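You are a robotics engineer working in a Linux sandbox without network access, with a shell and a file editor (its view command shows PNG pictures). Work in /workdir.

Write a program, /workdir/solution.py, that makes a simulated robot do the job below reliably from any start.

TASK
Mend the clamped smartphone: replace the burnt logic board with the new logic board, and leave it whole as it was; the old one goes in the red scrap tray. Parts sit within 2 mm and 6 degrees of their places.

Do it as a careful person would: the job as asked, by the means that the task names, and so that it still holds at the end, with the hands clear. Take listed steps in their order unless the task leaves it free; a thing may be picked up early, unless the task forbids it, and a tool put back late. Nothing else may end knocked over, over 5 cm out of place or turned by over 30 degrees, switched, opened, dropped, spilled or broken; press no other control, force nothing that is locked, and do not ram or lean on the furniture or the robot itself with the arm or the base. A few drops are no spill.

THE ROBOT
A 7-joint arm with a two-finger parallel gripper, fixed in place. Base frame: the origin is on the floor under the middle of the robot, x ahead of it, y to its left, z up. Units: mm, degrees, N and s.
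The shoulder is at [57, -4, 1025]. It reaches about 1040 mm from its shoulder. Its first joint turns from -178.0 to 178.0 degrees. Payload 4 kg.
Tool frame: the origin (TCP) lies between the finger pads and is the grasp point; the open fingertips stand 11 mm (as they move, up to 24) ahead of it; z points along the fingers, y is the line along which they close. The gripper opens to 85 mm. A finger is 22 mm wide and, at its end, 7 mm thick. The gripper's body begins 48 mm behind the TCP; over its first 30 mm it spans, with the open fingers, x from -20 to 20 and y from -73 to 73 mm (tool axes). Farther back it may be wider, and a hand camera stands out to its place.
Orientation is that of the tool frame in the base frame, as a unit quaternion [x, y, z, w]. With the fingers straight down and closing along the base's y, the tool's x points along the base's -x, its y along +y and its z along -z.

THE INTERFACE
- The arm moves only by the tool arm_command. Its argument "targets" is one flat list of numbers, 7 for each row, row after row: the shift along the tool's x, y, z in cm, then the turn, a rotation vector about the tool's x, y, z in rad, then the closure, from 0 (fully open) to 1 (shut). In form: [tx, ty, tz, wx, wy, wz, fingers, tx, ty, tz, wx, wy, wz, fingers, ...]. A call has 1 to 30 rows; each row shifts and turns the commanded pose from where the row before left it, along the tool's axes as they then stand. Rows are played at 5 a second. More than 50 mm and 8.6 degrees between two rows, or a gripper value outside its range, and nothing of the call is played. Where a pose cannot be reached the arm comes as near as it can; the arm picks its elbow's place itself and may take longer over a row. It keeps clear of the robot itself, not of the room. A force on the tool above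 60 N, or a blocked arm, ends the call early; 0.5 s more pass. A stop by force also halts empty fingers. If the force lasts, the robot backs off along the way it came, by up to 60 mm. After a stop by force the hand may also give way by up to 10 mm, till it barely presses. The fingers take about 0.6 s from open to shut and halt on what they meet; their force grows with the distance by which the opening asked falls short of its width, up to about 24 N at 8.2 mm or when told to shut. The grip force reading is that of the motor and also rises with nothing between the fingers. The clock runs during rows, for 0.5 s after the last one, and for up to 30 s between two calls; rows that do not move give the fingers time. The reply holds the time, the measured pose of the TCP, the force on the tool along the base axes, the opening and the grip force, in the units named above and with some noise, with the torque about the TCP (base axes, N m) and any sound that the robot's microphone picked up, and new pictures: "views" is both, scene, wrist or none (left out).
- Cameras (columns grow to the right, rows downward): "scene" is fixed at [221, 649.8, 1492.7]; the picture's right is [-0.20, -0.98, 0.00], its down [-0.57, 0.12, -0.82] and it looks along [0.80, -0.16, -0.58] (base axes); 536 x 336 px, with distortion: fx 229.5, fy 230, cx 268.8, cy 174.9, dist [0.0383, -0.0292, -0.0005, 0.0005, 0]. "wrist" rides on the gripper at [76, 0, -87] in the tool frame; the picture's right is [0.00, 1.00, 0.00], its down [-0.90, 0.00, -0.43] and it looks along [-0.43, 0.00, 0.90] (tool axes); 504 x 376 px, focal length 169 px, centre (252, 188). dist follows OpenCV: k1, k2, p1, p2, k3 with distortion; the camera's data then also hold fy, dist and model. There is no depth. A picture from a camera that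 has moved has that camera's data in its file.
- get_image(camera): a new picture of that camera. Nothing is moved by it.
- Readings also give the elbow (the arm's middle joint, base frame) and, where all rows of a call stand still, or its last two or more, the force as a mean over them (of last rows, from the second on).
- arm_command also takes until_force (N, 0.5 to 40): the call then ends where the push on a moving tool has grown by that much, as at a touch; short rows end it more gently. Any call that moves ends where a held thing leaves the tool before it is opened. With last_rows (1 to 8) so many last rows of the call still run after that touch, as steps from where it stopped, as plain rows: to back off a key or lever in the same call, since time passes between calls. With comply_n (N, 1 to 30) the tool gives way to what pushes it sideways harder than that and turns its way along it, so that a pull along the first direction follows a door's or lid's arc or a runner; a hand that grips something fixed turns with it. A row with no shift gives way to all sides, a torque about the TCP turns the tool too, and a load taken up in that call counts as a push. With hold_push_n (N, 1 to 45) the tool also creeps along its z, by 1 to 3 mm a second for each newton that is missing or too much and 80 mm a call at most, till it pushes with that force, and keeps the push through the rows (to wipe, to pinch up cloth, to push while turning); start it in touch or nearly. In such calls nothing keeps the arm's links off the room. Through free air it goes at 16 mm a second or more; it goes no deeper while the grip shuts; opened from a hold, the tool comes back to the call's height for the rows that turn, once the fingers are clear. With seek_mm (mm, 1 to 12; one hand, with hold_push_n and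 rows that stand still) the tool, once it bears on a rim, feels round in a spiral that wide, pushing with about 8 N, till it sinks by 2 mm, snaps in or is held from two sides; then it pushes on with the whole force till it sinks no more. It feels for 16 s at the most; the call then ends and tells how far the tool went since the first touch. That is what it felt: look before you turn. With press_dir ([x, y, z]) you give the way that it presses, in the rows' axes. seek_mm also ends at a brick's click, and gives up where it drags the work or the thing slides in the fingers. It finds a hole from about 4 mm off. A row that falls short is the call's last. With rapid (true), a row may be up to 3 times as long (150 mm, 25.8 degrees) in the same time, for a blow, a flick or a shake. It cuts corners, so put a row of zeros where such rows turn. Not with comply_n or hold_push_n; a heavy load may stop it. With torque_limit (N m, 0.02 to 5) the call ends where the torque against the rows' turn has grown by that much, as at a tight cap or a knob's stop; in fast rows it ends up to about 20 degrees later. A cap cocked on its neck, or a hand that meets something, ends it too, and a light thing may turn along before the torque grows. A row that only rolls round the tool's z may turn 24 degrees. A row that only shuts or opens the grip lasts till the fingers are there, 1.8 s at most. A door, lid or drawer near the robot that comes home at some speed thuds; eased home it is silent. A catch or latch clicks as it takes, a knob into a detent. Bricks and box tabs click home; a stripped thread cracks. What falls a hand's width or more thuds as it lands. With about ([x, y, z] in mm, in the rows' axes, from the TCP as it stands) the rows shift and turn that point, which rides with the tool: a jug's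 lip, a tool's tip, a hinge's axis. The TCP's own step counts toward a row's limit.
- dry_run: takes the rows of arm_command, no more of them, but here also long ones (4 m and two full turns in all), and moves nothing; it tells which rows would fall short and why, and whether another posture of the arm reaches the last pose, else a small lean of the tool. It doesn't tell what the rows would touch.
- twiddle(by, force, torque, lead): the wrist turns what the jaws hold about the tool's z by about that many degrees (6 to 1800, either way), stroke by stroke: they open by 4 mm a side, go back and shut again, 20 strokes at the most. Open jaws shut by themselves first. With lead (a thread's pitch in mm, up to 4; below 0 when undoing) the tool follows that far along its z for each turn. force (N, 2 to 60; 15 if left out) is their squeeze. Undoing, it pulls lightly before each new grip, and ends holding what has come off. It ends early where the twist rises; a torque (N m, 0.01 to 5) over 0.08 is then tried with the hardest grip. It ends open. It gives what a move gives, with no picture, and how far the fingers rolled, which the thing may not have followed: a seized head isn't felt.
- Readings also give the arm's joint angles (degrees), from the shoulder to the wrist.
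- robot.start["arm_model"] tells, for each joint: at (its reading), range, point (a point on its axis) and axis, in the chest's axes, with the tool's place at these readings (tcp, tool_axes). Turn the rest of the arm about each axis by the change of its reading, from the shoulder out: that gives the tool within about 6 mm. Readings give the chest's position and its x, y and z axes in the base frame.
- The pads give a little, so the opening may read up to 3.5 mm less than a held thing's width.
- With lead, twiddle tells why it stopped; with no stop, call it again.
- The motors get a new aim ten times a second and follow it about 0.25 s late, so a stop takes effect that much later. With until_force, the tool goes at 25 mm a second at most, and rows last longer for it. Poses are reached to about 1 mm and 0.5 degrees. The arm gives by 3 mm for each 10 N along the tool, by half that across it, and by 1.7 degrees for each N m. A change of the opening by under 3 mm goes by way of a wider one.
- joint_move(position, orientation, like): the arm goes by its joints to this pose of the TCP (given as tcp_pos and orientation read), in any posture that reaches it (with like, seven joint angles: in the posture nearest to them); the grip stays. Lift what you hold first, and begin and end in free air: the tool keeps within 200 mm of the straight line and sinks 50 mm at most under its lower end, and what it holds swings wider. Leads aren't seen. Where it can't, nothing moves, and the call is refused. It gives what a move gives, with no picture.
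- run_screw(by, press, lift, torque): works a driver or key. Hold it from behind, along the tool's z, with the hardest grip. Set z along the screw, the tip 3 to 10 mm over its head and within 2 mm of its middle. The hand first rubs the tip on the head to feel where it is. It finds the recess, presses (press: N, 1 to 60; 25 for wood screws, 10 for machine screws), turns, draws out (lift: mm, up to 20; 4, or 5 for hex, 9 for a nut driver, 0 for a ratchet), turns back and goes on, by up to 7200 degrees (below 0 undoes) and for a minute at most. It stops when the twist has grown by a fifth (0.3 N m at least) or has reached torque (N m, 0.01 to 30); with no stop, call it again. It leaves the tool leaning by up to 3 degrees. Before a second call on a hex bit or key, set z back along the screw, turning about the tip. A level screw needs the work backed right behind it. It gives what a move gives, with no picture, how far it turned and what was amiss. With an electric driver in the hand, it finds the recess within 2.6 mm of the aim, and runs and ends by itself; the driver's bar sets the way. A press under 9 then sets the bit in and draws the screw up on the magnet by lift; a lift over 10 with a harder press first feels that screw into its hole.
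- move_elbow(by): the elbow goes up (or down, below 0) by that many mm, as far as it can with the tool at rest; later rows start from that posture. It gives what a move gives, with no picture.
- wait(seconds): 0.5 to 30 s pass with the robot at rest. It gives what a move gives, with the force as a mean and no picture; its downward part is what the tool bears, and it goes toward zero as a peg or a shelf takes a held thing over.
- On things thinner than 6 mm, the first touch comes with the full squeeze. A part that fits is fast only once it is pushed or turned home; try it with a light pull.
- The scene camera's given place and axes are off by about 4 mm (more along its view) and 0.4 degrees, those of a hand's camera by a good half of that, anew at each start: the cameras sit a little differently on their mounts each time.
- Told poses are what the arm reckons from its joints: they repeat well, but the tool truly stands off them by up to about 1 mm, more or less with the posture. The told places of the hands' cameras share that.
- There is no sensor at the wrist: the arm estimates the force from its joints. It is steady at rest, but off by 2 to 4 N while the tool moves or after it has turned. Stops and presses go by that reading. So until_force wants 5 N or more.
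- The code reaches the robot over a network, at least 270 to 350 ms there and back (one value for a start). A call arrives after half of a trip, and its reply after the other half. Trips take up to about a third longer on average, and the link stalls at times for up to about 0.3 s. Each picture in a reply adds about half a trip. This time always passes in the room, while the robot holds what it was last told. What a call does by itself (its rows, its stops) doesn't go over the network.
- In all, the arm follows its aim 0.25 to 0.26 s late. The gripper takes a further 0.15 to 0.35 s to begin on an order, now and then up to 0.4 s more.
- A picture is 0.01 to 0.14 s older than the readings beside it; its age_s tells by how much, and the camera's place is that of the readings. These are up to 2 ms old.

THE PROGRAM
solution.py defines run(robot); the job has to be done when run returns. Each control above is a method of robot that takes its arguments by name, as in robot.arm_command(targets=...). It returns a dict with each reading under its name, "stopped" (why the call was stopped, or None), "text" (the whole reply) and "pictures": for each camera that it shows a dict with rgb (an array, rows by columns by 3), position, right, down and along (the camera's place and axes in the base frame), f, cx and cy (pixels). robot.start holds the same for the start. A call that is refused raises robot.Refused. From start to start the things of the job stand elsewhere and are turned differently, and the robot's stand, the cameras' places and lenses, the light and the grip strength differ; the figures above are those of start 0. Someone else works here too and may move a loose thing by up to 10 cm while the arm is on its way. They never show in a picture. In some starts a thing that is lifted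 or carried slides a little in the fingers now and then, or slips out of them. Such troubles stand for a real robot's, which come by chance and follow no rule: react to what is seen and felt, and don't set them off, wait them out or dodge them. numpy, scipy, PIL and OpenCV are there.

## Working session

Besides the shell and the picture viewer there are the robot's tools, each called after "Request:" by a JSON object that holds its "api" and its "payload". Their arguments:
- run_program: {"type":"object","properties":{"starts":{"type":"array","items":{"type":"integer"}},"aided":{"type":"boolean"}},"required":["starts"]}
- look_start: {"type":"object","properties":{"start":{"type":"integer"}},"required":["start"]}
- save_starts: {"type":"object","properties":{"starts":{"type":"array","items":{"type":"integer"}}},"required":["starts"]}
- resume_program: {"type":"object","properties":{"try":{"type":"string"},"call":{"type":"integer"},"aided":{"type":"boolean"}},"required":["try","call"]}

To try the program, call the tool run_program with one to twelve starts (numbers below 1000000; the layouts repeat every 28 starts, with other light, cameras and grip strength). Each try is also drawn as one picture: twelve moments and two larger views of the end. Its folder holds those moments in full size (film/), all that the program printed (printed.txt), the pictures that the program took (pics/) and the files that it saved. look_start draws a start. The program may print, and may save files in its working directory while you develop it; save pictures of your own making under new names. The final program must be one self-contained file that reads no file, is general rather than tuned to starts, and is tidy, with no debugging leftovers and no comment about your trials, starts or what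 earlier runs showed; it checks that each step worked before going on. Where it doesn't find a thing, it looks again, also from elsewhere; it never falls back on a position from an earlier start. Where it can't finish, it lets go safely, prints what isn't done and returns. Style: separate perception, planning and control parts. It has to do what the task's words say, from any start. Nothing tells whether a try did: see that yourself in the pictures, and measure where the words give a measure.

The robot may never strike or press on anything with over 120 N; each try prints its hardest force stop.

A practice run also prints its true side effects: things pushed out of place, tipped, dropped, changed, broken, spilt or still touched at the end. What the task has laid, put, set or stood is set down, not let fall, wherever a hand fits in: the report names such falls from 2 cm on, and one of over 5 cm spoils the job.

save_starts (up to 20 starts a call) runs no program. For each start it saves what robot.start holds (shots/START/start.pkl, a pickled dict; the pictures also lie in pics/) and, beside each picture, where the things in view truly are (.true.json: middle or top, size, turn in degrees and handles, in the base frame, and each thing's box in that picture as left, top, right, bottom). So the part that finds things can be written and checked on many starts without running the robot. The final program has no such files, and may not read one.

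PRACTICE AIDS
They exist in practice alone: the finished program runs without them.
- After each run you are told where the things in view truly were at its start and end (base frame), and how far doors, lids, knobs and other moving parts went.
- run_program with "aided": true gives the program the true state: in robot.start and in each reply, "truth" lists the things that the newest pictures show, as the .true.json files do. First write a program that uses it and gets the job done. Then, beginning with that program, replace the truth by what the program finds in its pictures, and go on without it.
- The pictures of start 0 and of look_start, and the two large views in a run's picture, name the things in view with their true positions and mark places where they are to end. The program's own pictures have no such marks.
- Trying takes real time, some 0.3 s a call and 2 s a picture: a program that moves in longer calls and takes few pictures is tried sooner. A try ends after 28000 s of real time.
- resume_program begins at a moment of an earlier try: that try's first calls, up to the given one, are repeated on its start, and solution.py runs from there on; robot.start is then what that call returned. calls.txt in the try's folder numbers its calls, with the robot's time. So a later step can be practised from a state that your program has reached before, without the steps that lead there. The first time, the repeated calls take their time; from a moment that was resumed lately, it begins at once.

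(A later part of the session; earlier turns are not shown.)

```bash
cd /workdir; ls; wc -l src/*.py; cat src/a_geometry.py src/b_shapes.py
```

```text
dev
pics
runs
shots
solution.py
src
start0
  114 src/a_geometry.py
  116 src/b_shapes.py
  403 src/c_perception.py
  229 src/d_planning.py
  157 src/e_arm.py
  520 src/f_job.py
 1539 total
"""Replace the logic board of a clamped smartphone.

The phone is opened layer by layer (shell, guard, ribbon), the burnt board goes
into the scrap tray, and the new board and the three layers go back in.  Every
place comes from the wrist camera and from touch.

Units are mm, degrees and N.  A pose is a 4 x 4 matrix in the base frame.  The
frame of a part lies in the middle of its underside, with x toward the camera
end of the phone and z up.
"""
from contextlib import suppress
from dataclasses import dataclass, field, replace

import cv2
import numpy as np
from scipy.optimize import least_squares
from scipy.spatial.transform import Rotation

inv = np.linalg.inv
UP = np.array([0.0, 0.0, 1.0])


class GiveUp(Exception):
    """The job cannot be carried on."""


# =============================================================================
# Geometry
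# =============================================================================

def pose(x=0.0, y=0.0, z=0.0, yaw=0.0, pitch=0.0, roll=0.0):
    result = np.eye(4)
    result[:3, :3] = Rotation.from_euler("ZYX", [yaw, pitch, roll], degrees=True).as_matrix()
    result[:3, 3] = x, y, z
    return result


def from_twist(twist):
    """The pose for three shifts and a rotation vector in degrees."""
    result = np.eye(4)
    result[:3, :3] = Rotation.from_rotvec(np.radians(twist[3:6])).as_matrix()
    result[:3, 3] = twist[:3]
    return result


def to_twist(frame):
    return np.r_[frame[:3, 3], np.degrees(Rotation.from_matrix(frame[:3, :3]).as_rotvec())]


def apply(frame, points):
    return np.asarray(points, float) @ frame[:3, :3].T + frame[:3, 3]


def heading(frame):
    return np.degrees(np.arctan2(frame[1, 0], frame[0, 0]))


def tilt(frame):
    return np.degrees(np.arccos(np.clip(abs(frame[2, 2]), 0, 1)))


def wrap(angle):
    return (angle + 180) % 360 - 180


def levelled(frame, z=None):
    return pose(frame[0, 3], frame[1, 3], frame[2, 3] if z is None else z, heading(frame))


def raised(frame, by, up=UP):
    return pose(*(by * up)) @ frame


def at_height(frame, z):
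    return raised(frame, z - frame[2, 3])


def apart(a, b):
    """Horizontal distance between two poses."""
    return np.linalg.norm(a[:2, 3] - b[:2, 3])


def pointing_down(x, y, z, yaw, pitch=0.0):
    """Tool pose with the fingers down, its x along yaw, leaning about its y."""
    return pose(x, y, z, yaw, roll=180) @ pose(pitch=pitch)


FINGER_HALF_WIDTH = 11.0
FULL_OPENING = 85.0
CAMERA_IN_TOOL = (76.0, 0.0, -87.0)


def fingertip(opening):
    """How far the fingertips stand ahead of the TCP at this opening."""
    return float(np.interp(opening, [0, 10, 24, 36, 48, 58, 70, 78, 85.3],
                           [24.9, 25.2, 24.8, 23.9, 22.3, 20.3, 17.3, 14.7, 11.8]))


def hand_points(opening):
    """Points on the fingers, the gripper's body and the camera, in the tool frame."""
    tip = fingertip(opening)
    rings = [(FINGER_HALF_WIDTH, out, tip - back) for out in (0, 3.5, 7) for back in (0, 6, 14, 30)]
    rings += [(14, 14, tip - 28), (19, 14, tip - 42), (19, 26, tip - 42), (20, 31, -48)]
    fingers = [(x * half, side * (opening / 2 + out), z)
               for half, out, z in rings for x in (-1, -0.5, 0, 0.5, 1) for side in (-1, 1)]
    rear = [(x, y, z) for x, z in ((-58, -88), (-67, -108), (96, -75)) for y in range(-45, 46, 15)]
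    return np.array(fingers + rear)


def lowest_point(tool, opening):
    """Height of the lowest corner of the fingertips."""
    return apply(tool, [[x, 0, fingertip(opening)] for x in (-FINGER_HALF_WIDTH, FINGER_HALF_WIDTH)])[:, 2].min()


# =============================================================================
# What the things look like
# =============================================================================

def edge(xy, normals, z, weight):
    """Points along an edge, as rows of x, y, z, the level normal and a weight."""
    count = len(xy)
    return np.c_[xy, np.full(count, z), np.broadcast_to(normals, (count, 2)), np.full(count, weight)]


def box(x0, x1, y0, y1, z, corner=1.0, sides="WESN", weight=1.0):
    """The straight sides of a rectangle: W and E end it in x, S and N in y."""
    def along(a, b):
        return np.linspace(a + corner, b - corner, max(3, int((b - a - 2 * corner) / 2) + 1))
    lines = {"W": ([(x0, y) for y in along(y0, y1)], (-1, 0)), "E": ([(x1, y) for y in along(y0, y1)], (1, 0)),
             "S": ([(x, y0) for x in along(x0, x1)], (0, -1)), "N": ([(x, y1) for x in along(x0, x1)], (0, 1))}
    return [edge(*lines[side], z, weight) for side in sides]


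def disc(x, y, radius, z, weight=1.0):
    angles = np.linspace(0, 2 * np.pi, 12, endpoint=False)
    normals = np.c_[np.cos(angles), np.sin(angles)]
    return [edge([x, y] + radius * normals, normals, z, weight)]


def ramp(values, low, high):
    return np.clip((values - low) / (high - low), 0, 1)


def tint(rgb, colour):
    """How well each pixel fits a colour, from 0 to 1, whatever its brightness."""
    red, green, blue = np.moveaxis(np.log(rgb.astype(np.float32) + 8), -1, 0)
    if colour == "blue":
        return ramp(blue - red, 0.2, 0.35) * ramp(blue - green, 0.03, 0.12)
    if colour == "red":
        return ramp(red - green, 0.35, 0.5) * ramp(blue - green, -0.45, -0.3)
    if colour == "green":
        return ramp(green - red, 0.03, 0.18) * ramp(green - blue, 0.0, 0.1)
    if colour == "orange":
        return ramp(red - blue, 0.45, 0.8) * ramp(green - blue, 0.2, 0.4) * ramp(red - green, 0.08, 0.2)
    if colour == "wood":
        return ramp(green - blue, 0.05, 0.2) * ramp(green - red, -0.5, -0.4)
    return ramp(blue - red, -0.12, 0.02) * ramp(red - blue, -0.5, -0.35)


PALETTE = {"blue": (110, 140, 200), "red": (190, 75, 70), "wood": (200, 170, 120), "green": (65, 112, 82),
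           "orange": (215, 135, 50), "slate": (98, 101, 114), "gold": (220, 178, 95), "metal": (200, 200, 198),
           "grey": (85, 83, 86), "black": (45, 46, 48), "char": (66, 54, 48)}


class Shape:
    """A thing as the camera knows it: its edges, and patches of its colours, the main colour first."""

    def __init__(self, name, size, face, paint, edges):
        self.name, self.size, self.face, self.paint = name, size, face, paint
        self.radius = np.hypot(size[0], size[1]) / 2
        table = np.concatenate(edges)
        self.points, self.weights = table[:, :3], table[:, 5]
        self.normals = np.c_[table[:, 3:5], np.zeros(len(table))]
        spots = [[(x, y, face) for x0, x1, y0, y1 in patches
                  for x in np.arange(x0, x1 + 0.1, 2) for y in np.arange(y0, y1 + 0.1, 2)] for patches in paint.values()]
        self.colour, self.coloured = next(iter(paint)), np.array(spots[0])
        self.spots, self.plain = np.concatenate(spots), len(paint) == 1
        self.spot_colours = np.concatenate([[PALETTE[colour]] * len(s) for colour, s in zip(paint, spots)])
        self.spot_weights = np.concatenate([np.full(len(s), len(s) ** -0.7) for s in spots])


SHELL = Shape("back shell", (122, 58, 8.3), 8.3, {"blue": [(-56, 44, -24, 24)]},
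              box(-60.8, 60.8, -28.8, 28.8, 8.3, corner=8) + disc(51.3, 13.7, 3.8, 8.5, weight=2) + disc(51.3, 3.9, 1.7, 8.3))

GUARD = Shape("board guard", (36, 51, 4), 4,
              {"slate": [(-15, 5, 2, 22), (-16, -13, -22, 0), (10, 16, -22, 6)],
               "gold": [(-8, 4, -16, -4)], "black": [(11, 13, 12.5, 14.5)]},
              box(-18.2, 18.3, -25.5, 25.5, 3.8, corner=3, weight=0.4)
              + box(-10.1, 6.6, -18.6, -2.1, 4, weight=2) + disc(12.2, 13.4, 4, 3.8, weight=1.5))
GUARD_BACK = Shape("board guard", (36, 51, 4), 3, {"slate": [(-15, 15, -20, 20)]},
                   box(-18, 18, -25, 25, 1.5, corner=2, sides="WE") + box(-13, 13, -25, 25, 3.5, sides="SN"))

RIBBON_EDGES = (box(-33, 33, -5.1, 5.1, 2.6, sides="SN", weight=0.5) + box(-33, 33, -5, 5, 2.8, sides="WE", weight=2)
                + box(-41.1, -33, -6.1, 6.1, 3, sides="WSN") + box(33, 41.1, -6.1, 6.1, 3.2, sides="ESN"))
RIBBON, RIBBON_BACK = (
    Shape("ribbon connector", (82, 12, 3), 2.6,
          {"orange": [(-31, 31, -3, 3)], "grey": [(-38, -36, -3, 3)], plug: [(36, 38, -3, 3)]}, RIBBON_EDGES)
    for plug in ("metal", "black"))

BOARD_EDGES = (box(-18.3, 14, -25.4, 25.4, 2.4, sides="WSN") + box(-18, 18.2, -20.4, 20.4, 2.4, sides="E")
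               + box(-15.4, -4.1, 13, 22, 4, weight=2))
BOARD = Shape("logic board", (36, 51, 5), 3,
              {"green": [(-16, -10, -23, -8), (13, 16, -17, -7), (13, 16, 3, 6), (-16, -10, 8, 10)],
               "metal": [(-5, 8, -19, -5), (-13, -6, 15, 20)], "gold": [(-15, -13, -3, 3)],
               "black": [(-4, 0, 3, 8), (10, 14, 11, 16)]},
              BOARD_EDGES + box(-7.1, 10, -21, -3, 4) + box(-17, -10.6, -5.1, 5.1, 2.7))
BURNT_BOARD = Shape("burnt logic board", (36, 51, 5), 3,
                    {"green": [(-16, -10, -23, -21), (13, 16, -17, -7), (13, 16, 3, 6), (-16, -10, 8, 10)],
                     "metal": [(-13, -6, 15, 20)], "gold": [(-15, -13, -1, 3)], "char": [(-5, 8, -19, -5)],
                     "black": [(-4, 0, 3, 8), (10, 14, 11, 16)]},
                    BOARD_EDGES + box(-17, -10.6, -5.1, 5.1, 2.7, sides="N"))
BOARD_BACK = Shape("logic board", (36, 51, 5), 4, {"green": [(15, 16, -18, 18)], "metal": [(-14, 10, -21, 21)]},
                   box(-17.7, 13, -24.6, 24.6, 4.5) + box(13, 18.2, -20.4, 20.4, 3.5, sides="ESN"))

TRAY = Shape("scrap tray", (90, 110, 18), 18, {"red": [(-40, 40, -50, 50)]}, box(-45, 45, -55, 55, 18, corner=8))

BLOCK = Shape("board block", (80, 90, 16), 7.3, {"wood": [(-38, -30, -42, 42), (30, 38, -42, 42)]},
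              box(-40, 40, -45, 45, 7.3, corner=3))

# The clamp's frame lies on the bench under the middle of the phone.
CLAMP_SIZE = (190, 88, 28)
TRAY_FLOOR = 4.0

# What the fingers must keep out of, as blocks: x and y of the middle, length, width and height.
CLAMP_SOLIDS = [(0, 0, 172, 88, 9), (0, 0, 122, 57, 19.5), (0, 0, 140, 38, 19.5), (95, 0, 50, 10, 19)]
TRAY_SOLIDS = [(0, 0, 90, 110, TRAY_FLOOR)] + [block for s in (-1, 1) for block in
                                               ((s * 43, 0, 5, 110, 18), (0, s * 53, 90, 5, 18))]
BLOCK_SOLIDS = [(0, 0, 80, 90, 7.3), (0, 0, 20, 30, 16)]
```

```bash
cd /workdir; cat src/c_perception.py
```

```text
# =============================================================================
# Perception
# =============================================================================

class Mount:
    """How the wrist camera truly sits against its told pose."""

    def __init__(self):
        self.error = np.eye(4)


class View:
    """One wrist picture, with the poses of the camera and of the tool."""

    def __init__(self, picture, tool, opening, mount):
        self.rgb, self.tool, self.mount = picture["rgb"], tool, mount
        self.focal = picture["f"]
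        self.centre = np.array([picture["cx"], picture["cy"]]) - 0.5
        left, _, right = np.linalg.svd(np.column_stack([picture[k] for k in ("right", "down", "along")]))
        self.told = pose(*apply(tool, CAMERA_IN_TOOL))
        self.told[:3, :3] = left @ right
        self.shade = blur(np.sqrt(self.rgb.astype(np.float32) + 10), 0.6)
        self.clear = self._clear_of_fingers(opening)

    @property
    def camera(self):
        return self.told @ self.mount.error

    def project(self, points, camera=None):
        local = apply(inv(self.camera if camera is None else camera), points)
        return local[..., :2] / np.maximum(local[..., 2:], 1.0) * self.focal + self.centre

    def on_plane(self, pixels, z, camera=None):
        """Where the rays of these pixels meet the level plane at height z."""
        camera = self.camera if camera is None else camera
        flat = (np.asarray(pixels, float) - self.centre) / self.focal
        rays = np.concatenate([flat, np.ones(flat.shape[:-1] + (1,))], -1) @ camera[:3, :3].T
        return camera[:3, 3] + rays * ((z - camera[2, 3]) / np.minimum(rays[..., 2], -1e-3))[..., None]

    def shows(self, pixels):
        return sample(self.clear, pixels, cv2.INTER_NEAREST) > 0

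    def top_view(self, grid):
        """The picture laid on a level grid of points, and where it is valid."""
        pixels = self.project(grid)
        magnification = np.minimum(*(np.linalg.norm(np.gradient(pixels, axis=a), axis=-1) for a in (0, 1)))
        return sample(self.rgb, pixels, cv2.INTER_CUBIC), self.shows(pixels) & (magnification > 0.3)

    def _clear_of_fingers(self, opening):
        height, width = self.rgb.shape[:2]
        mask = np.zeros((height, width), np.uint8)
        mask[2:int(0.765 * height), 2:-2] = 1
        tip = fingertip(opening) + 1
        for side in (-1, 1):
            near, far, outer = self.project(apply(self.tool, [
                [FINGER_HALF_WIDTH + 1, side * (opening / 2 - 0.7), tip],
                [-FINGER_HALF_WIDTH, side * (opening / 2 - 0.7), tip],
                [FINGER_HALF_WIDTH + 1, side * (opening / 2 + 9), tip]]))
            outline = [outer, near, far, (far[0], height), outer + (side * width, height), outer + (side * width, 0.6 * width)]
            cv2.fillPoly(mask, [np.round(outline).astype(np.int32)], 0)
        return mask


def sample(image, pixels, method=cv2.INTER_LINEAR):
    """The image's values at pixel positions given in an array of any shape."""
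    pixels = np.clip(np.asarray(pixels, np.float32), -1e4, 1e4)
    table = pixels if pixels.ndim == 3 else pixels.reshape(1, -1, 2)
    values = cv2.remap(image, table, None, method)
    return values.reshape(pixels.shape[:-1] + image.shape[2:])


def blur(image, sigma):
    return cv2.GaussianBlur(image, (0, 0), sigma)


def level_grid(frame, half_x, half_y, step=1.0):
    """Points on the xy plane of a frame, as rows (y) and columns (x)."""
    x, y = np.meshgrid(np.arange(-half_x, half_x + 0.1, step), np.arange(-half_y, half_y + 0.1, step))
    return apply(frame, np.stack([x, y, np.zeros_like(x)], -1))


# How far a thing may be off its expected pose: x, y, z in mm and three turns in degrees.
LYING = (3, 3, 0.01, 0.01, 0.01, 3)
LYING_AT_ANY_HEIGHT = (4, 4, 6, 0.01, 0.01, 4)
ANYHOW = (4, 4, 6, 6, 6, 4)
GRIPPED = (1.5, 1.5, 0.01, 0.01, 0.01, 0.3)
HELD = (0.5, 0.3, 0.2, 0.2, 0.3, 0.5)
SLID = (5, 0.7, 3, 1.5, 8, 3)


@dataclass
class Fit:
    """A thing's pose and the evidence for it, each from 0 to 1."""
    shape: Shape
    pose: np.ndarray
    edges: float
    colour: float
    seen: float

    @property
    def good(self):
        """Enough evidence for a thing that is expected at this place."""
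        return self.seen > 0.4 and self.edges > 0.6 and self.edges + self.colour / 2 > 0.9

    @property
    def sure(self):
        """Enough evidence for a thing that could be anywhere."""
        return self.good and self.colour > 0.6 and self.edges + self.colour > 1.5

    @property
    def score(self):
        """A rank among rival fits; a pattern of colours counts for more than a plain colour."""
        return (self.edges + (0.25 if self.shape.plain else 0.6) * self.colour) * min(1.0, self.seen / 0.7)


@dataclass
class Matches:
    """For each edge point of a shape, the nearest clear edge in a picture."""
    pixels: np.ndarray
    across: np.ndarray
    offset: np.ndarray
    strength: np.ndarray
    visible: np.ndarray


def edge_matches(shape, frame, view, reach):
    """Pair the shape's edge points with the picture's edges up to reach pixels away."""
    start = view.project(apply(frame, shape.points))
    along = view.project(apply(frame, shape.points + 0.5 * np.cross([0, 0, 1], shape.normals))) - start
    along /= np.maximum(np.linalg.norm(along, axis=1, keepdims=True), 1e-6)
    across = along[:, ::-1] * [-1, 1]
    rows = np.arange(len(start))

    steps = np.arange(-reach - 1.5, reach + 1.51, 0.25)
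    line = start[:, None] + steps[None, :, None] * across[:, None]
    strips = np.stack([sample(view.shade, line + d * along[:, None]) for d in (-1, 0, 1)])
    profile = strips.mean(0)
    slope = np.linalg.norm(profile[:, 4:] - profile[:, :-4], axis=-1)
    steps = steps[2:-2]
    before, here, after = slope[:, :-2], slope[:, 1:-1], slope[:, 2:]
    peaks = (here >= before) & (here > after)
    merit = peaks * np.sqrt(here) * np.exp(-0.5 * (steps[1:-1] / (0.7 * reach)) ** 2)
    best = np.argmax(merit, axis=1)
    b, h, a = before[rows, best], here[rows, best], after[rows, best]
    offset = steps[1:-1][best] + 0.125 * (b - a) / np.minimum(b - 2 * h + a, -1e-6)
    sideways = np.linalg.norm(strips[2] - strips[0], axis=-1)[rows, best + 3] / 2
    strength = ramp(h, 0.2, 0.7) * ramp(h / (sideways + 0.02), 1.2, 2.5) * peaks[rows, best]
    visible = view.shows(start + 1.5 * across) & view.shows(start - 1.5 * across)
    return Matches(start + offset[:, None] * across, across, offset, strength, visible)


def fit(shape, views, guess, slack, reaches=(4, 3, 2, 1.5, 1.2), pivot=0.0, start=(0, 0, 0, 0, 0, 0)):
    """Refine a pose by laying the shape's edges on those of the pictures.

    slack tells by how much the thing may be off the guess: three shifts along
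    its own axes, and three turns about the point at x = pivot.
    """
    slack, twist = np.asarray(slack, float), np.asarray(start, float)
    before, after = guess @ pose(pivot), pose(-pivot)
    for reach in reaches:
        matches = [edge_matches(shape, before @ from_twist(twist) @ after, view, reach) for view in views]

        def misfit(candidate):
            points = apply(before @ from_twist(candidate) @ after, shape.points)
            return np.concatenate([np.sum((view.project(points) - m.pixels) * m.across, axis=1)
                                   for view, m in zip(views, matches)])

        trust = np.concatenate([shape.weights * m.strength * m.visible for m in matches]) / 0.7 ** 2
        error = misfit(twist)
        jacobian = np.column_stack([(misfit(twist + 0.01 * unit) - error) / 0.01 for unit in np.eye(6)])
        change = np.zeros(6)
        for _ in range(6):
            weights = trust / (1 + ((error + jacobian @ change) / (0.3 * reach)) ** 2)
            normal = jacobian.T @ (weights[:, None] * jacobian) + np.diag(slack ** -2)
            change = -np.linalg.solve(normal, jacobian.T @ (weights * error) + twist * slack ** -2)
        twist = twist + change
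    return assess(shape, views, before @ from_twist(twist) @ after)


def best_of(fits):
    """The fit with the most evidence, or None if none is good."""
    return max((f for f in fits if f.good), key=lambda f: f.score, default=None)


def distinct(fits):
    """The fits by their evidence, without those that repeat a better one."""
    kept = []
    for f in sorted(fits, key=lambda f: -f.score):
        if all(np.abs(to_twist(inv(other.pose) @ f.pose)).max() > 4 for other in kept):
            kept.append(f)
    return kept


def colour_evidence(shape, view, frame):
    """How well the picture's colours fit the shape's, whatever the light; None if too few show."""
    pixels = view.project(apply(frame, shape.spots))
    shown = view.shows(pixels)
    seen, wanted, weights = sample(view.rgb, pixels)[shown], shape.spot_colours[shown], shape.spot_weights[shown]
    if weights.sum() < 0.3 * shape.spot_weights.sum():
        return None
    if not np.ptp(wanted, axis=0).any():
        return ramp(tint(seen, shape.colour).mean(), 0, 0.35)
    a, b = (np.log(colours + 20.0) for colours in (seen, wanted))
    a, b = ((c - np.average(c, axis=0, weights=weights)) * np.sqrt(weights / weights.sum())[:, None] for c in (a, b))
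    return np.sum(a * b) / np.sqrt((np.sum(a * a) + 0.01) * np.sum(b * b))


def assess(shape, views, frame):
    """The evidence that the thing lies at this pose."""
    found = total = 0.0
    seen = np.zeros(len(shape.points), bool)
    for view in views:
        m = edge_matches(shape, frame, view, 1.5)
        found += np.sum(shape.weights * m.visible * m.strength * (abs(m.offset) < 0.9))
        total += np.sum(shape.weights * m.visible)
        seen |= m.visible
    colours = [c for c in (colour_evidence(shape, view, frame) for view in views) if c is not None]
    return Fit(shape, frame, found / max(total, 1.0), np.mean(colours) if colours else 0.0,
               np.average(seen, weights=shape.weights))


def as_seen(shape, view, frame):
    """The shape with its points moved onto this picture's edges, to follow a held part by."""
    m = edge_matches(shape, frame, view, 1.5)
    keep = m.visible & (m.strength > 0.5) & (abs(m.offset) < 1.3)
    if keep.sum() < 30:
        return shape
    points = view.on_plane(m.pixels, shape.points[:, 2], inv(frame) @ view.camera)
    edges = np.c_[points, shape.normals[:, :2], shape.weights][keep]
    return Shape(shape.name, shape.size, shape.face, shape.paint, [edges])


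def follow(shape, view, guess, pivot):
    """The pose of a held part: the guess, unless the picture clearly shows that it has slid."""
    steady = fit(shape, [view], guess, HELD, reaches=(1.5, 1.2), pivot=pivot)
    if steady.edges < 0.85:
        slid = best_of(fit(shape, [view], guess, SLID, reaches=(3, 2, 1.5, 1.2), pivot=pivot, start=(x, 0, 0, 0, pitch, 0))
                       for x in (0, -3, 3, -6, 6, -10, 10) for pitch in (0, -6, 6, -14, 14, -26, 26))
        if slid and slid.edges > steady.edges + 0.15:
            return slid.pose
    return steady.pose if steady.good and apart(steady.pose, guess) > 0.4 else guess


def search_map(shape, view, grid):
    """Edge direction (at twice its angle, so that its sign drops out) and colour, from above."""
    rgb, valid = view.top_view(grid)
    shade = blur(np.sqrt(rgb.astype(np.float32) + 10), 0.8)
    dx, dy = (cv2.Sobel(shade, cv2.CV_32F, *order, scale=1 / 8) for order in ((1, 0), (0, 1)))
    cosine, sine = (dx * dx - dy * dy).sum(-1), (2 * dx * dy).sum(-1)
    norm = np.hypot(cosine, sine) + 0.06
    layers = np.dstack([cosine / norm, sine / norm, tint(rgb, shape.colour)])
    return layers * cv2.erode(valid.astype(np.uint8), np.ones((5, 5)))[..., None]


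def search_template(shape, yaw):
    half = int(shape.radius) + 3
    template = np.zeros((2 * half + 1, 2 * half + 1, 3), np.float32)
    turn = pose(yaw=yaw)
    normals = shape.normals @ turn[:3, :3].T
    angle = 2 * np.arctan2(normals[:, 1], normals[:, 0])
    share = shape.weights / shape.weights.sum()
    for points, layer, values in ((shape.points, 0, share * np.cos(angle)),
                                  (shape.points, 1, share * np.sin(angle)),
                                  (shape.coloured, 2, 0.5 / len(shape.coloured))):
        x, y = np.round(apply(turn, points)[:, :2] + half).astype(int).T
        np.add.at(template[..., layer], (y, x), values)
    return blur(template, 0.7)


def search(shape, view, around, radius, turn=180, count=4):
    """Rough poses of a level thing within radius mm and turn degrees of a pose, best first."""
    half = int(radius) + int(shape.radius) + 3
    layers = search_map(shape, view, level_grid(raised(around, shape.face), half, half))
    step = min(5.0, 180 / shape.radius)
    yaws = np.arange(-turn, turn + 0.1, step)
    scores = np.stack([cv2.matchTemplate(layers, search_template(shape, yaw), cv2.TM_CCORR) for yaw in yaws])
    poses = []
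    for _ in range(count):
        k, y, x = np.unravel_index(np.argmax(scores), scores.shape)
        if scores[k, y, x] < 0.3:
            break
        poses.append(around @ pose(x - int(radius), y - int(radius), yaw=yaws[k]))
        scores[abs(wrap(yaws - yaws[k])) < 25, max(0, y - 10):y + 11, max(0, x - 10):x + 11] = 0
    return poses


def sightings(shape, view, around, radius):
    """Fits of a thing that may lie anywhere near a pose, turned any way and not quite level."""
    return [fit(shape, [view], guess, ANYHOW) for guess in search(shape, view, around, radius, count=3)]


def blue_patches(view):
    """Rough clamp poses for the blue patches that have a phone's shape and red jaws at their ends."""
    mask = ((tint(view.rgb, "blue") > 0.5) & (view.clear > 0)).astype(np.uint8)
    mask = cv2.morphologyEx(mask, cv2.MORPH_OPEN, np.ones((2, 2)))
    red = cv2.dilate(tint(view.rgb, "red"), np.ones((5, 5)))
    eye = view.camera[:3, 3]
    found = []
    for contour in cv2.findContours(mask, cv2.RETR_EXTERNAL, cv2.CHAIN_APPROX_NONE)[0]:
        if cv2.contourArea(contour) < 80:
            continue
        outline = (view.on_plane(contour[:, 0], eye[2] - 100) - eye)[:, :2].astype(np.float32)
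        middle, (length, width), yaw = cv2.minAreaRect(outline)
        if length < width:
            length, width, yaw = width, length, yaw + 90
        if not 1.5 < length / max(width, 1e-3) < 2.7 or cv2.contourArea(cv2.convexHull(outline)) < 0.75 * length * width:
            continue
        scale = SHELL.size[0] / length
        top = pose(*(eye + scale * np.r_[middle, -100]), yaw)
        jaws = [sample(red, view.project(apply(top, [[end * x, y, -5] for x in (64, 68) for y in (-10, 0, 10)]))).max()
                for end in (-1, 1)]
        if max(jaws) > 0.4 and 80 < 100 * scale < 800:
            found.append((sum(jaws) + min(scale, 5) / 5, raised(top, -CLAMP_SIZE[2])))
    return [frame for _, frame in sorted(found, key=lambda item: -item[0])]


def bench_texture(view, grid):
    """The fine grain of the picture laid on the bench, and where it is valid."""
    rgb, valid = view.top_view(grid)
    grey = np.log(cv2.cvtColor(rgb, cv2.COLOR_RGB2GRAY).astype(np.float32) + 10)
    weight = valid.astype(np.float32)
    fine, coarse = (blur(grey * weight, sigma) / np.maximum(blur(weight, sigma), 1e-3) for sigma in (0.8, 4))
    return (fine - coarse) * weight, valid


def match_patch(first, second, y, x, half, reach):
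    """Where a patch of the first image lies in the second, or None."""
    outer = half + reach
    scores = cv2.matchTemplate(second[y - outer:y + outer + 1, x - outer:x + outer + 1],
                               first[y - half:y + half + 1, x - half:x + half + 1], cv2.TM_CCOEFF_NORMED)
    row, column = np.unravel_index(scores.argmax(), scores.shape)
    if scores[row, column] < 0.65 or min(row, column) == 0 or max(row, column) == 2 * reach:
        return None
    s = scores[row - 1:row + 2, column - 1:column + 2]
    cross = (s[2, 2] + s[0, 0] - s[2, 0] - s[0, 2]) / 4
    curvature = np.array([[s[1, 2] + s[1, 0] - 2 * s[1, 1], cross], [cross, s[2, 1] + s[0, 1] - 2 * s[1, 1]]])
    if np.linalg.eigvalsh(curvature).max() > -0.04:
        return None
    fraction = -np.linalg.solve(curvature, [(s[1, 2] - s[1, 0]) / 2, (s[2, 1] - s[0, 1]) / 2])
    return np.array([x + column - reach, y + row - reach]) + fraction


def bench_matches(views, bench, reach, half=12):
    """Pixels of the same bench spots, for each pair of views."""
    grid = level_grid(bench, 240, 170)
    textures = []
    for view in views:
        grain, valid = bench_texture(view, grid)
        rgb = view.top_view(grid)[0]
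        valid &= (rgb[..., 0] > rgb[..., 2]) & (tint(rgb, "red") < 0.5)
        textures.append((grain, cv2.erode(valid.astype(np.uint8), np.ones((2 * half + 1,) * 2)) > 0))
    border = half + reach
    spots = [(y, x) for y in range(border, grid.shape[0] - border, 18) for x in range(border, grid.shape[1] - border, 18)]
    pairs = []
    for i, (first, first_valid) in enumerate(textures):
        for j, (second, second_valid) in enumerate(textures[:i]):
            hits = [((x, y), match_patch(first, second, y, x, half, reach))
                    for y, x in spots if first_valid[y, x] and second_valid[y, x]]
            hits = np.array([hit for hit in hits if hit[1] is not None])
            if len(hits):
                places = apply(bench, np.dstack([hits - [240, 170], np.zeros(hits.shape[:2])]))
                pairs.append((i, j, views[i].project(places[:, 0]), views[j].project(places[:, 1])))
    return pairs


def calibrate(views, bench, felt=False):
    """Find the camera's mounting error from the bench's grain; return the bench's height, or None.

    If the given bench's height has been felt, it is taken as it is.
    """
    mount = views[0].mount
    unknowns = np.r_[to_twist(mount.error), bench[2, 3], np.zeros(3 * len(views))]
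    for reach in (10, 5):
        pairs = bench_matches(views, at_height(bench, unknowns[6]), reach)
        if sum(len(pair[2]) for pair in pairs) < 60:
            return None

        def misfit(x):
            stand_off = x[7:].reshape(-1, 3)
            cameras = [pose(*d) @ view.told @ from_twist(x) for view, d in zip(views, stand_off)]
            z = bench[2, 3] if felt else x[6]
            errors = [views[j].project(views[i].on_plane(a, z, cameras[i]), cameras[j]) - b for i, j, a, b in pairs]
            return np.r_[np.concatenate(errors).ravel(), x[:3] / 30, x[3:6] / 3, x[6] - z, stand_off.ravel() / 2]

        for loss, scale in (("soft_l1", 0.3), ("cauchy", 0.25)):
            solution = least_squares(misfit, unknowns, loss=loss, f_scale=scale, max_nfev=25)
            unknowns = solution.x
        mount.error = from_twist(unknowns)
    return unknowns[6] if np.median(abs(solution.fun)) < 0.35 else None


def doubtful_ground(views, grid):
    """Where the pictures, laid on the bench, disagree: things stand there, or the bench has ended."""
    textures = [bench_texture(view, grid) for view in views]
    mismatch, count = np.zeros(grid.shape[:2]), np.zeros(grid.shape[:2])
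    for i, (first, first_valid) in enumerate(textures):
        for second, second_valid in textures[:i]:
            both = cv2.erode((first_valid & second_valid).astype(np.uint8), np.ones((9, 9)))
            mismatch += both * blur((first - second) ** 2, 3) / (blur(first ** 2 + second ** 2, 3) + 0.015 ** 2)
            count += both
    return blur(np.where(count > 0, mismatch / np.maximum(count, 1), 1.0), 3)
```

```bash
cd /workdir; cat src/d_planning.py src/e_arm.py
```

```text
# =============================================================================
# Planning
# =============================================================================

@dataclass(frozen=True)
class Grip:
    """A way to hold a part.

    The pads meet the part at its x, and the lowest point of the closed
    fingertips stands at its z.  yaw turns the hand from its usual way, in
    which the camera is over the part's -x end.  pitch leans the hand about the
    line on which the fingers close, so that only their corners reach down.
    """
    x: float
    z: float
    pitch: float
    width: float
    opening: float = field(compare=False)
    yaw: float = 0.0

    @property
    def snug(self):
        """The grip for use in the phone, where fingers that reach its floor must stay inside its rim."""
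        return replace(self, opening=self.width + 3.8) if self.z < 0 else self

    @property
    def squeeze(self):
        """The opening to ask for, so as to hold with the full force."""
        return self.width - (8.8 if self.width > 20 else 4.0)

    @property
    def advance(self):
        """How far the fingertips move forward as they close."""
        return fingertip(self.width) - fingertip(self.opening)

    def tool(self, part):
        side = np.sign(self.pitch)
        corner = pose(-FINGER_HALF_WIDTH * side, 0, fingertip(self.width))
        return part @ pose(self.x, yaw=self.yaw) @ pointing_down(3 * side, 0, self.z, 180, self.pitch) @ inv(corner)

    def overlap(self, part, solids):
        """How deep the hand would reach into the worst of these blocks, with a margin around each."""
        points = apply(self.tool(part), np.r_[hand_points(self.opening), hand_points(self.width)])
        return max((np.multiply(size, [0.5, 0.5, 1]) + [2.5, 2.5, 0] - abs(apply(inv(frame), points))).min(axis=1).max()
                   for frame, size in solids)


@dataclass(eq=False)
class Part:
    """A part of the phone, and what is known of it."""
    name: str
    sides: tuple                # its shape from above, then from below
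    home: tuple                 # x and z of its seat in the clamp's frame
    fitting: tuple              # the grips with which the fingers fit into the phone
    snaps: bool = True
    face_down: bool = False
    place: np.ndarray = None    # where it last lay
    lost: bool = False
    seat: np.ndarray = None     # where it was seen in the phone
    held_by: Grip = None
    in_hand: np.ndarray = None
    looks: Shape = None         # its edges as the camera saw them in the hand

    @property
    def shape(self):
        return self.sides[self.face_down]

    @property
    def turning(self):
        """The grip by one end, with the hand leaning far back, from which the part can be turned over."""
        length, width = self.shape.size[:2]
        return Grip(10 - length / 2, 0, 58, self.fitting[0].width, width + 7, 180)

    def grips(self):
        """The fitting grips first, then others that serve to fetch the part."""
        yield from self.fitting
        length, width, height = self.shape.size
        usual = self.fitting[0]
        places = (usual.x, -usual.x) if width < 20 else (0, 8, -8) if length < 70 else (0, 20, -20, 40, -40)
        for z in (0.0, height / 4, height / 2):
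            for x in places:
                for pitch in (-12, 12, -22, 22, 32, 42):
                    for yaw in (0, 180):
                        yield Grip(x, z, pitch, usual.width, width + 7, yaw)
                    if length < 70 and x == 0:
                        yield Grip(0, z - 0.5, pitch, length + 0.3, length + 9, -90)


def phone_parts():
    board_grips = tuple(Grip(x, -0.4, pitch, 50.8, 57) for x, pitch in ((-5, -15), (4, 15), (4, 24)))
    return (Part("back shell", (SHELL,), (0, 19.6), (Grip(0, 1.5, 0, 58, 65),)),
            Part("board guard", (GUARD, GUARD_BACK), (39, 22), (Grip(-4, 0.4, -6, 50.8, 58), Grip(3, 0.4, 8, 50.8, 58))),
            Part("ribbon connector", (RIBBON, RIBBON_BACK), (-11, 22), (Grip(36.5, -0.2, -12, 11.9, 16),)),
            Part("burnt logic board", (BURNT_BOARD, BOARD_BACK), (39.5, 19.5), board_grips, snaps=False),
            Part("new logic board", (BOARD, BOARD_BACK), (39.5, 19.5), board_grips, snaps=False))


def laying_down(part, spot):
    """Tool poses that lay a part, held by its turning grip, from standing on its free end onto a spot."""
    grip, length = part.turning, part.shape.size[0]
    corner = pose(-FINGER_HALF_WIDTH, 0, fingertip(grip.width))
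    reach = length / 2 - grip.x + 3
    poses = []
    for share in np.linspace(0, 1, 6):
        lean = np.radians(grip.pitch - 45 + share * 65)
        poses.append(spot @ pointing_down(length / 2 - reach * np.sin(lean), 0, reach * np.cos(lean) + 2 * share,
                                          180, -45 + 50 * share ** 2) @ inv(corner))
    return poses


class Workspace:
    """Where the arm can put its hand."""
    ROLL_LIMIT = 150.0

    def __init__(self, start):
        points = np.array(start["arm_model"]["point"]) + start["chest position"]
        tcp = np.array(start["arm_model"]["tcp"]) + start["chest position"]
        self.shoulder = np.r_[points[0, :2], points[1, 2]]
        self.upper_arm, self.forearm = np.linalg.norm(points[[3, 5]] - points[[1, 3]], axis=1)
        self.span = self.upper_arm + self.forearm
        self.hand = np.linalg.norm(tcp - points[5])

    def wrist(self, tool):
        return apply(tool, [0, 0, -self.hand]) - self.shoulder

    def azimuth(self, frame):
        x, y = frame[:2, 3] - self.shoulder[:2]
        return np.degrees(np.arctan2(y, x))

    def roll(self, tool):
        """About the angle of the last joint at this pose."""
        return wrap(heading(tool) - self.azimuth(tool))

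    def bend(self, tool):
        """About the angle between forearm and hand.  With a straight wrist, the joints would have to spin."""
        x, y, z = wrist = self.wrist(tool)
        reach, out = np.linalg.norm(wrist), np.hypot(x, y)
        sag = np.arccos(np.clip((reach ** 2 + self.forearm ** 2 - self.upper_arm ** 2) / (2 * reach * self.forearm), -1, 1))
        return np.degrees(np.arctan2(z, out) - sag + np.arctan2(tool[:2, 2] @ [-x, -y] / out, -tool[2, 2])) + 90

    def allows(self, tool, margin=8.0):
        return (np.linalg.norm(self.wrist(tool)) < self.span - margin
                and abs(self.roll(tool)) < self.ROLL_LIMIT and self.bend(tool) > 12)

    def pulled_in(self, tool, margin=15.0):
        """The pose, drawn toward the robot as far as the arm's length demands."""
        x, y, z = self.wrist(tool)
        excess = max(0.0, 1 - np.sqrt(max((self.span - margin) ** 2 - z * z, 0.0)) / np.hypot(x, y))
        return pose(-x * excess, -y * excess) @ tool

    def viewpoint(self, frame, x, y, z, yaw, pitch):
        """The tool pose for a camera place given in a level frame, or one with a like view that suits the arm."""
        for lean in np.linspace(pitch, min(pitch, 0), 6):
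            ahead = z * np.tan(np.radians(pitch - lean))
            camera = frame @ pose(x, y, z, yaw) @ pointing_down(ahead, 0, 0, 0, lean)
            tool = self.pulled_in(camera @ inv(pose(*CAMERA_IN_TOOL)))
            if self.bend(tool) > 18:
                break
        return tool

    def lookout(self, azimuth):
        """A high pose near the robot from which the camera looks down and outward."""
        return self.viewpoint(pose(*self.shoulder, azimuth), 420, 0, 190, 0, 25)


def touches(layer, length, width, yaw):
    """Where on a map a rectangle of this size and turn would cover a marked cell."""
    half = int(np.hypot(length, width) / 2) + 1
    kernel = np.zeros((2 * half + 1, 2 * half + 1), np.float32)
    cv2.fillConvexPoly(kernel, np.round(cv2.boxPoints(((half, half), (length, width), yaw))).astype(np.int32), 1)
    return cv2.filter2D(layer.astype(np.float32), -1, kernel) > 0.5


class BenchPlan:
    """The bench around the clamp, as a map with one cell to the mm."""
    HALF = (380, 200)

    def __init__(self, clamp, tray, views):
        self.clamp = clamp
        doubt = doubtful_ground(views, level_grid(clamp, *self.HALF))
        self.doubtful = np.pad(doubt[1:-1, 1:-1] > 0.58, 1, constant_values=True).astype(np.uint8)
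        # A tall leaflet stands beyond the tray, and cables too thin to show in relief run along the back.
        self.doubtful[:, self.HALF[0] + int((inv(clamp) @ tray)[0, 3]):] = 1
        self.doubtful[self.HALF[1] + 120:] = 1

    def paint(self, layer, frame, size):
        corners = np.array([[-1, -1, 0], [1, -1, 0], [1, 1, 0], [-1, 1, 0]]) * size / 2
        cells = apply(inv(self.clamp) @ levelled(frame), corners)[:, :2] + self.HALF
        cv2.fillConvexPoly(layer, np.round(cells).astype(np.int32), 1)

    def rule_out(self, frame, size):
        self.paint(self.doubtful, frame, size)

    def spots(self, part, things, yaw):
        """Bare spots with room for the part and the fingers.

        The near and the roomy come first.  Late come the front edge and the back of the bench, the
        blurred rim of doubtful ground, and the place from which the part has just been taken.
        """
        taken = np.zeros_like(self.doubtful)
        for frame, size in things:
            self.paint(taken, frame, size)
        length, width = part.shape.size[:2]
        cost = np.full(taken.shape, np.inf)
        x, y = np.meshgrid(*(np.arange(-half, half + 1) for half in self.HALF))
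        outlying = np.maximum(abs(y) - 60, 0) ** 2 / 10
        for margin in (-10, -7, -4, 0, 3, 6, 9):
            room = 2 * max(margin, 0)
            blocked = touches(self.doubtful, length + 2 * margin, max(width + 2 * margin, 12), yaw)
            blocked |= touches(taken, length + room + 24, part.fitting[0].opening + room + 18, yaw)
            cost = np.where(blocked, cost, np.hypot(x - part.home[0], y) - 20 * margin + outlying)
        last_x, last_y = (inv(self.clamp) @ part.place)[:2, 3]
        cost += 100 * (np.hypot(x - last_x, y - last_y) < 15)
        usable = np.isfinite(cost) & (x % 3 == 0) & (y % 3 == 0)
        for place in np.c_[x[usable], y[usable]][np.argsort(cost[usable])]:
            yield self.clamp @ pose(*place, yaw=yaw)

    def free_spot(self, part, things, solids, workspace):
        """The best spot at which the hand fits as it holds the part now, and as it will hold it next."""
        def suits(grip, spot):
            return workspace.allows(raised(grip.tool(spot), 45), 15) and grip.overlap(spot, solids) < 1

        for next_grips, yaw in [((part.turning,), yaw) for yaw in (0, 20, 40) if part.face_down] + [(part.fitting, 0)]:
            for spot in self.spots(part, things, yaw):
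                if any(suits(grip, spot) for grip in next_grips) and suits(part.held_by, spot):
                    return spot
        raise GiveUp(f"there is no free spot on the bench for the {part.name}")


# =============================================================================
# Control: the arm
# =============================================================================

class Setback(Exception):
    """A step went wrong and can be tried again."""


class Arm:
    """Moves, touches and pictures, in terms of poses."""
    PRESS = 3.0

    def __init__(self, robot, workspace):
        self.robot, self.workspace = robot, workspace
        self.mount = Mount()
        self.sounds = []
        self.take(robot.start)
        self.aim = self.tool
        self.asked_opening = FULL_OPENING
        self.fell_short = False

    def take(self, reply):
        self.reply = reply
        self.tool = pose(*reply["tcp_pos"])
        self.tool[:3, :3] = Rotation.from_quat(reply["orientation"]).as_matrix()
        self.opening = reply["gripper_width"]
        for line in reply["text"].splitlines():
            if line.startswith("heard:"):
                self.sounds += [sound.strip() for sound in line[6:].split(",")]

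    @property
    def lowest(self):
        return lowest_point(self.tool, self.opening)

    @property
    def cramped(self):
        """Whether a joint has come to its limit, or the wrist has flipped over."""
        joints = self.reply["joint angles"]
        return self.fell_short or abs(wrap(joints[6] - self.workspace.roll(self.tool))) > 75

    def view(self):
        return View(self.reply["pictures"]["wrist"], self.tool, self.opening, self.mount)

    def path(self, target, step, turn):
        """Poses from the aim to the target; the hand turns the way its last joint has room for."""
        space, start = self.workspace, self.aim
        joint = self.reply["joint angles"][6]
        spin = (space.roll(target) - (joint + wrap(space.roll(start) - joint))
                + wrap(space.azimuth(target) - space.azimuth(start)))
        if abs(wrap(spin)) < 20:
            spin = wrap(spin)
        lean = to_twist(inv(pose(yaw=spin) @ start) @ target)[3:]
        shift = target[:3, 3] - start[:3, 3]
        count = int(max(1, np.ceil(np.linalg.norm(shift) / step), np.ceil(np.hypot(spin, 1.3 * np.linalg.norm(lean)) / turn)))
        poses = []
        for share in np.arange(1, count + 1) / count:
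            poses.append(pose(yaw=share * spin) @ start @ from_twist(np.r_[0, 0, 0, share * lean]))
            poses[-1][:3, 3] = start[:3, 3] + share * shift
        return [space.pulled_in(between, 2) for between in poses[:-1]] + poses[-1:]

    def move(self, target, step=32.0, turn=7.0, opening=None, rest=0, picture=False, **options):
        """Go straight to a pose.  Returns False if a touch ended the move early."""
        if opening is not None:
            self.asked_opening = opening
        closure = float(np.clip(1 - self.asked_opening / FULL_OPENING, 0, 1))
        poses = [self.aim] + self.path(target, step, turn) + [target] * rest
        twists = [to_twist(inv(a) @ b) for a, b in zip(poses, poses[1:])]
        rows = [[*(t[:3] / 10), *np.radians(t[3:]), closure] for t in twists]
        for first in range(0, len(rows), 30):
            if picture and first + 30 >= len(rows):
                options["views"] = "wrist"
            narrowest = self.asked_opening + 2 if opening else max(self.asked_opening + 2, self.opening - 2)
            self.take(self.robot.arm_command(targets=[float(v) for row in rows[first:first + 30] for v in row], **options))
            stopped = self.reply["stopped"]
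            if not stopped:
                continue
            self.aim = self.tool
            if "left the tool" in stopped:
                self.take(self.robot.wait(seconds=0.5))
                if self.opening < narrowest:
                    raise Setback("it slipped out of the fingers")
                options.pop("views", None)
                return self.move(target, step, turn, rest=rest, picture=picture, **options)
            if "until_force" not in options:
                raise Setback("the arm was stopped: " + stopped)
            return False
        self.aim = target
        error = to_twist(inv(target) @ self.tool)
        if np.linalg.norm(error[:3]) > 20 or np.linalg.norm(error[3:]) > 6:
            self.aim, self.fell_short = self.tool, True
            raise Setback("the arm fell short of a pose")
        return True

    def swing(self, target, step=32.0, turn=7.0, opening=None, **options):
        """Go to a pose in free air; for a wide turn, the hand is first set upright."""
        leaning = [tilt(tool) > 30 for tool in (self.aim, target)]
        if any(leaning) and abs(wrap(heading(target) - heading(self.aim))) > 45:
            for tool in (self.aim, target):
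                upright = pointing_down(*apply(tool, [0, 0, 25]), heading(tool)) @ pose(0, 0, -25)
                self.move(self.workspace.pulled_in(upright, 5), step, turn, opening)
        self.move(target, step, turn, opening, **options)

    def home_in(self, target, tolerance=0.35, tries=3, **options):
        """Go to a pose in free air and trim the aim until the readings agree with it."""
        self.move(target, **options)
        for _ in range(tries):
            error = to_twist(inv(self.tool) @ target)
            if np.linalg.norm(error[:3]) < tolerance and np.linalg.norm(error[3:]) < 0.4:
                break
            self.move(self.aim @ from_twist(0.55 * error))
            self.aim = target

    def lift(self, by, up=UP, **options):
        return self.move(raised(self.aim, by, up), **options)

    def above(self, frame, up=UP):
        """How far the tool stands above a pose."""
        return (self.tool[:3, 3] - frame[:3, 3]) @ up

    def feel_down(self, depth, step=1.0, up=UP):
        """Lower the hand until it bears lightly on something.  Returns whether it does.

        The force reading alone can deceive, so a touch counts only if the hand
        then fails to follow a further short step.
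        """
        goal = raised(self.aim, -depth, up)
        while depth > 0.1 and not self.lift(-depth, up, step=step, until_force=5):
            stop = self.tool
            self.lift(-self.PRESS, up, step=1, rest=1)
            if self.above(stop, up) > -self.PRESS / 2:
                return True
            depth = (self.aim[:3, 3] - goal[:3, 3]) @ up
        return False

    def ease(self, by=0.0, up=UP, **options):
        """Take the pressure off after a touch, and rise by so much more."""
        self.lift(self.above(self.aim, up) + by, up, step=2, **options)

    def set_opening(self, opening, picture=False):
        self.move(self.aim, opening=opening, rest=3, picture=picture)

    def look(self, target, **options):
        self.swing(target, rest=1, picture=True, **options)
        return self.view()

    def unfold(self, target):
        """Go by the joints to a high pose, in the posture with the elbow up."""
        space, self.fell_short = self.workspace, False
        like = [space.azimuth(target), 10, 0, 85, 0, 70, space.roll(target)]
        try:
            self.take(self.robot.joint_move(position=target[:3, 3].tolist(), like=[float(a) for a in like],
                                            orientation=Rotation.from_matrix(target[:3, :3]).as_quat().tolist()))
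            self.aim = self.tool
        except self.robot.Refused:
            self.move(target)
```

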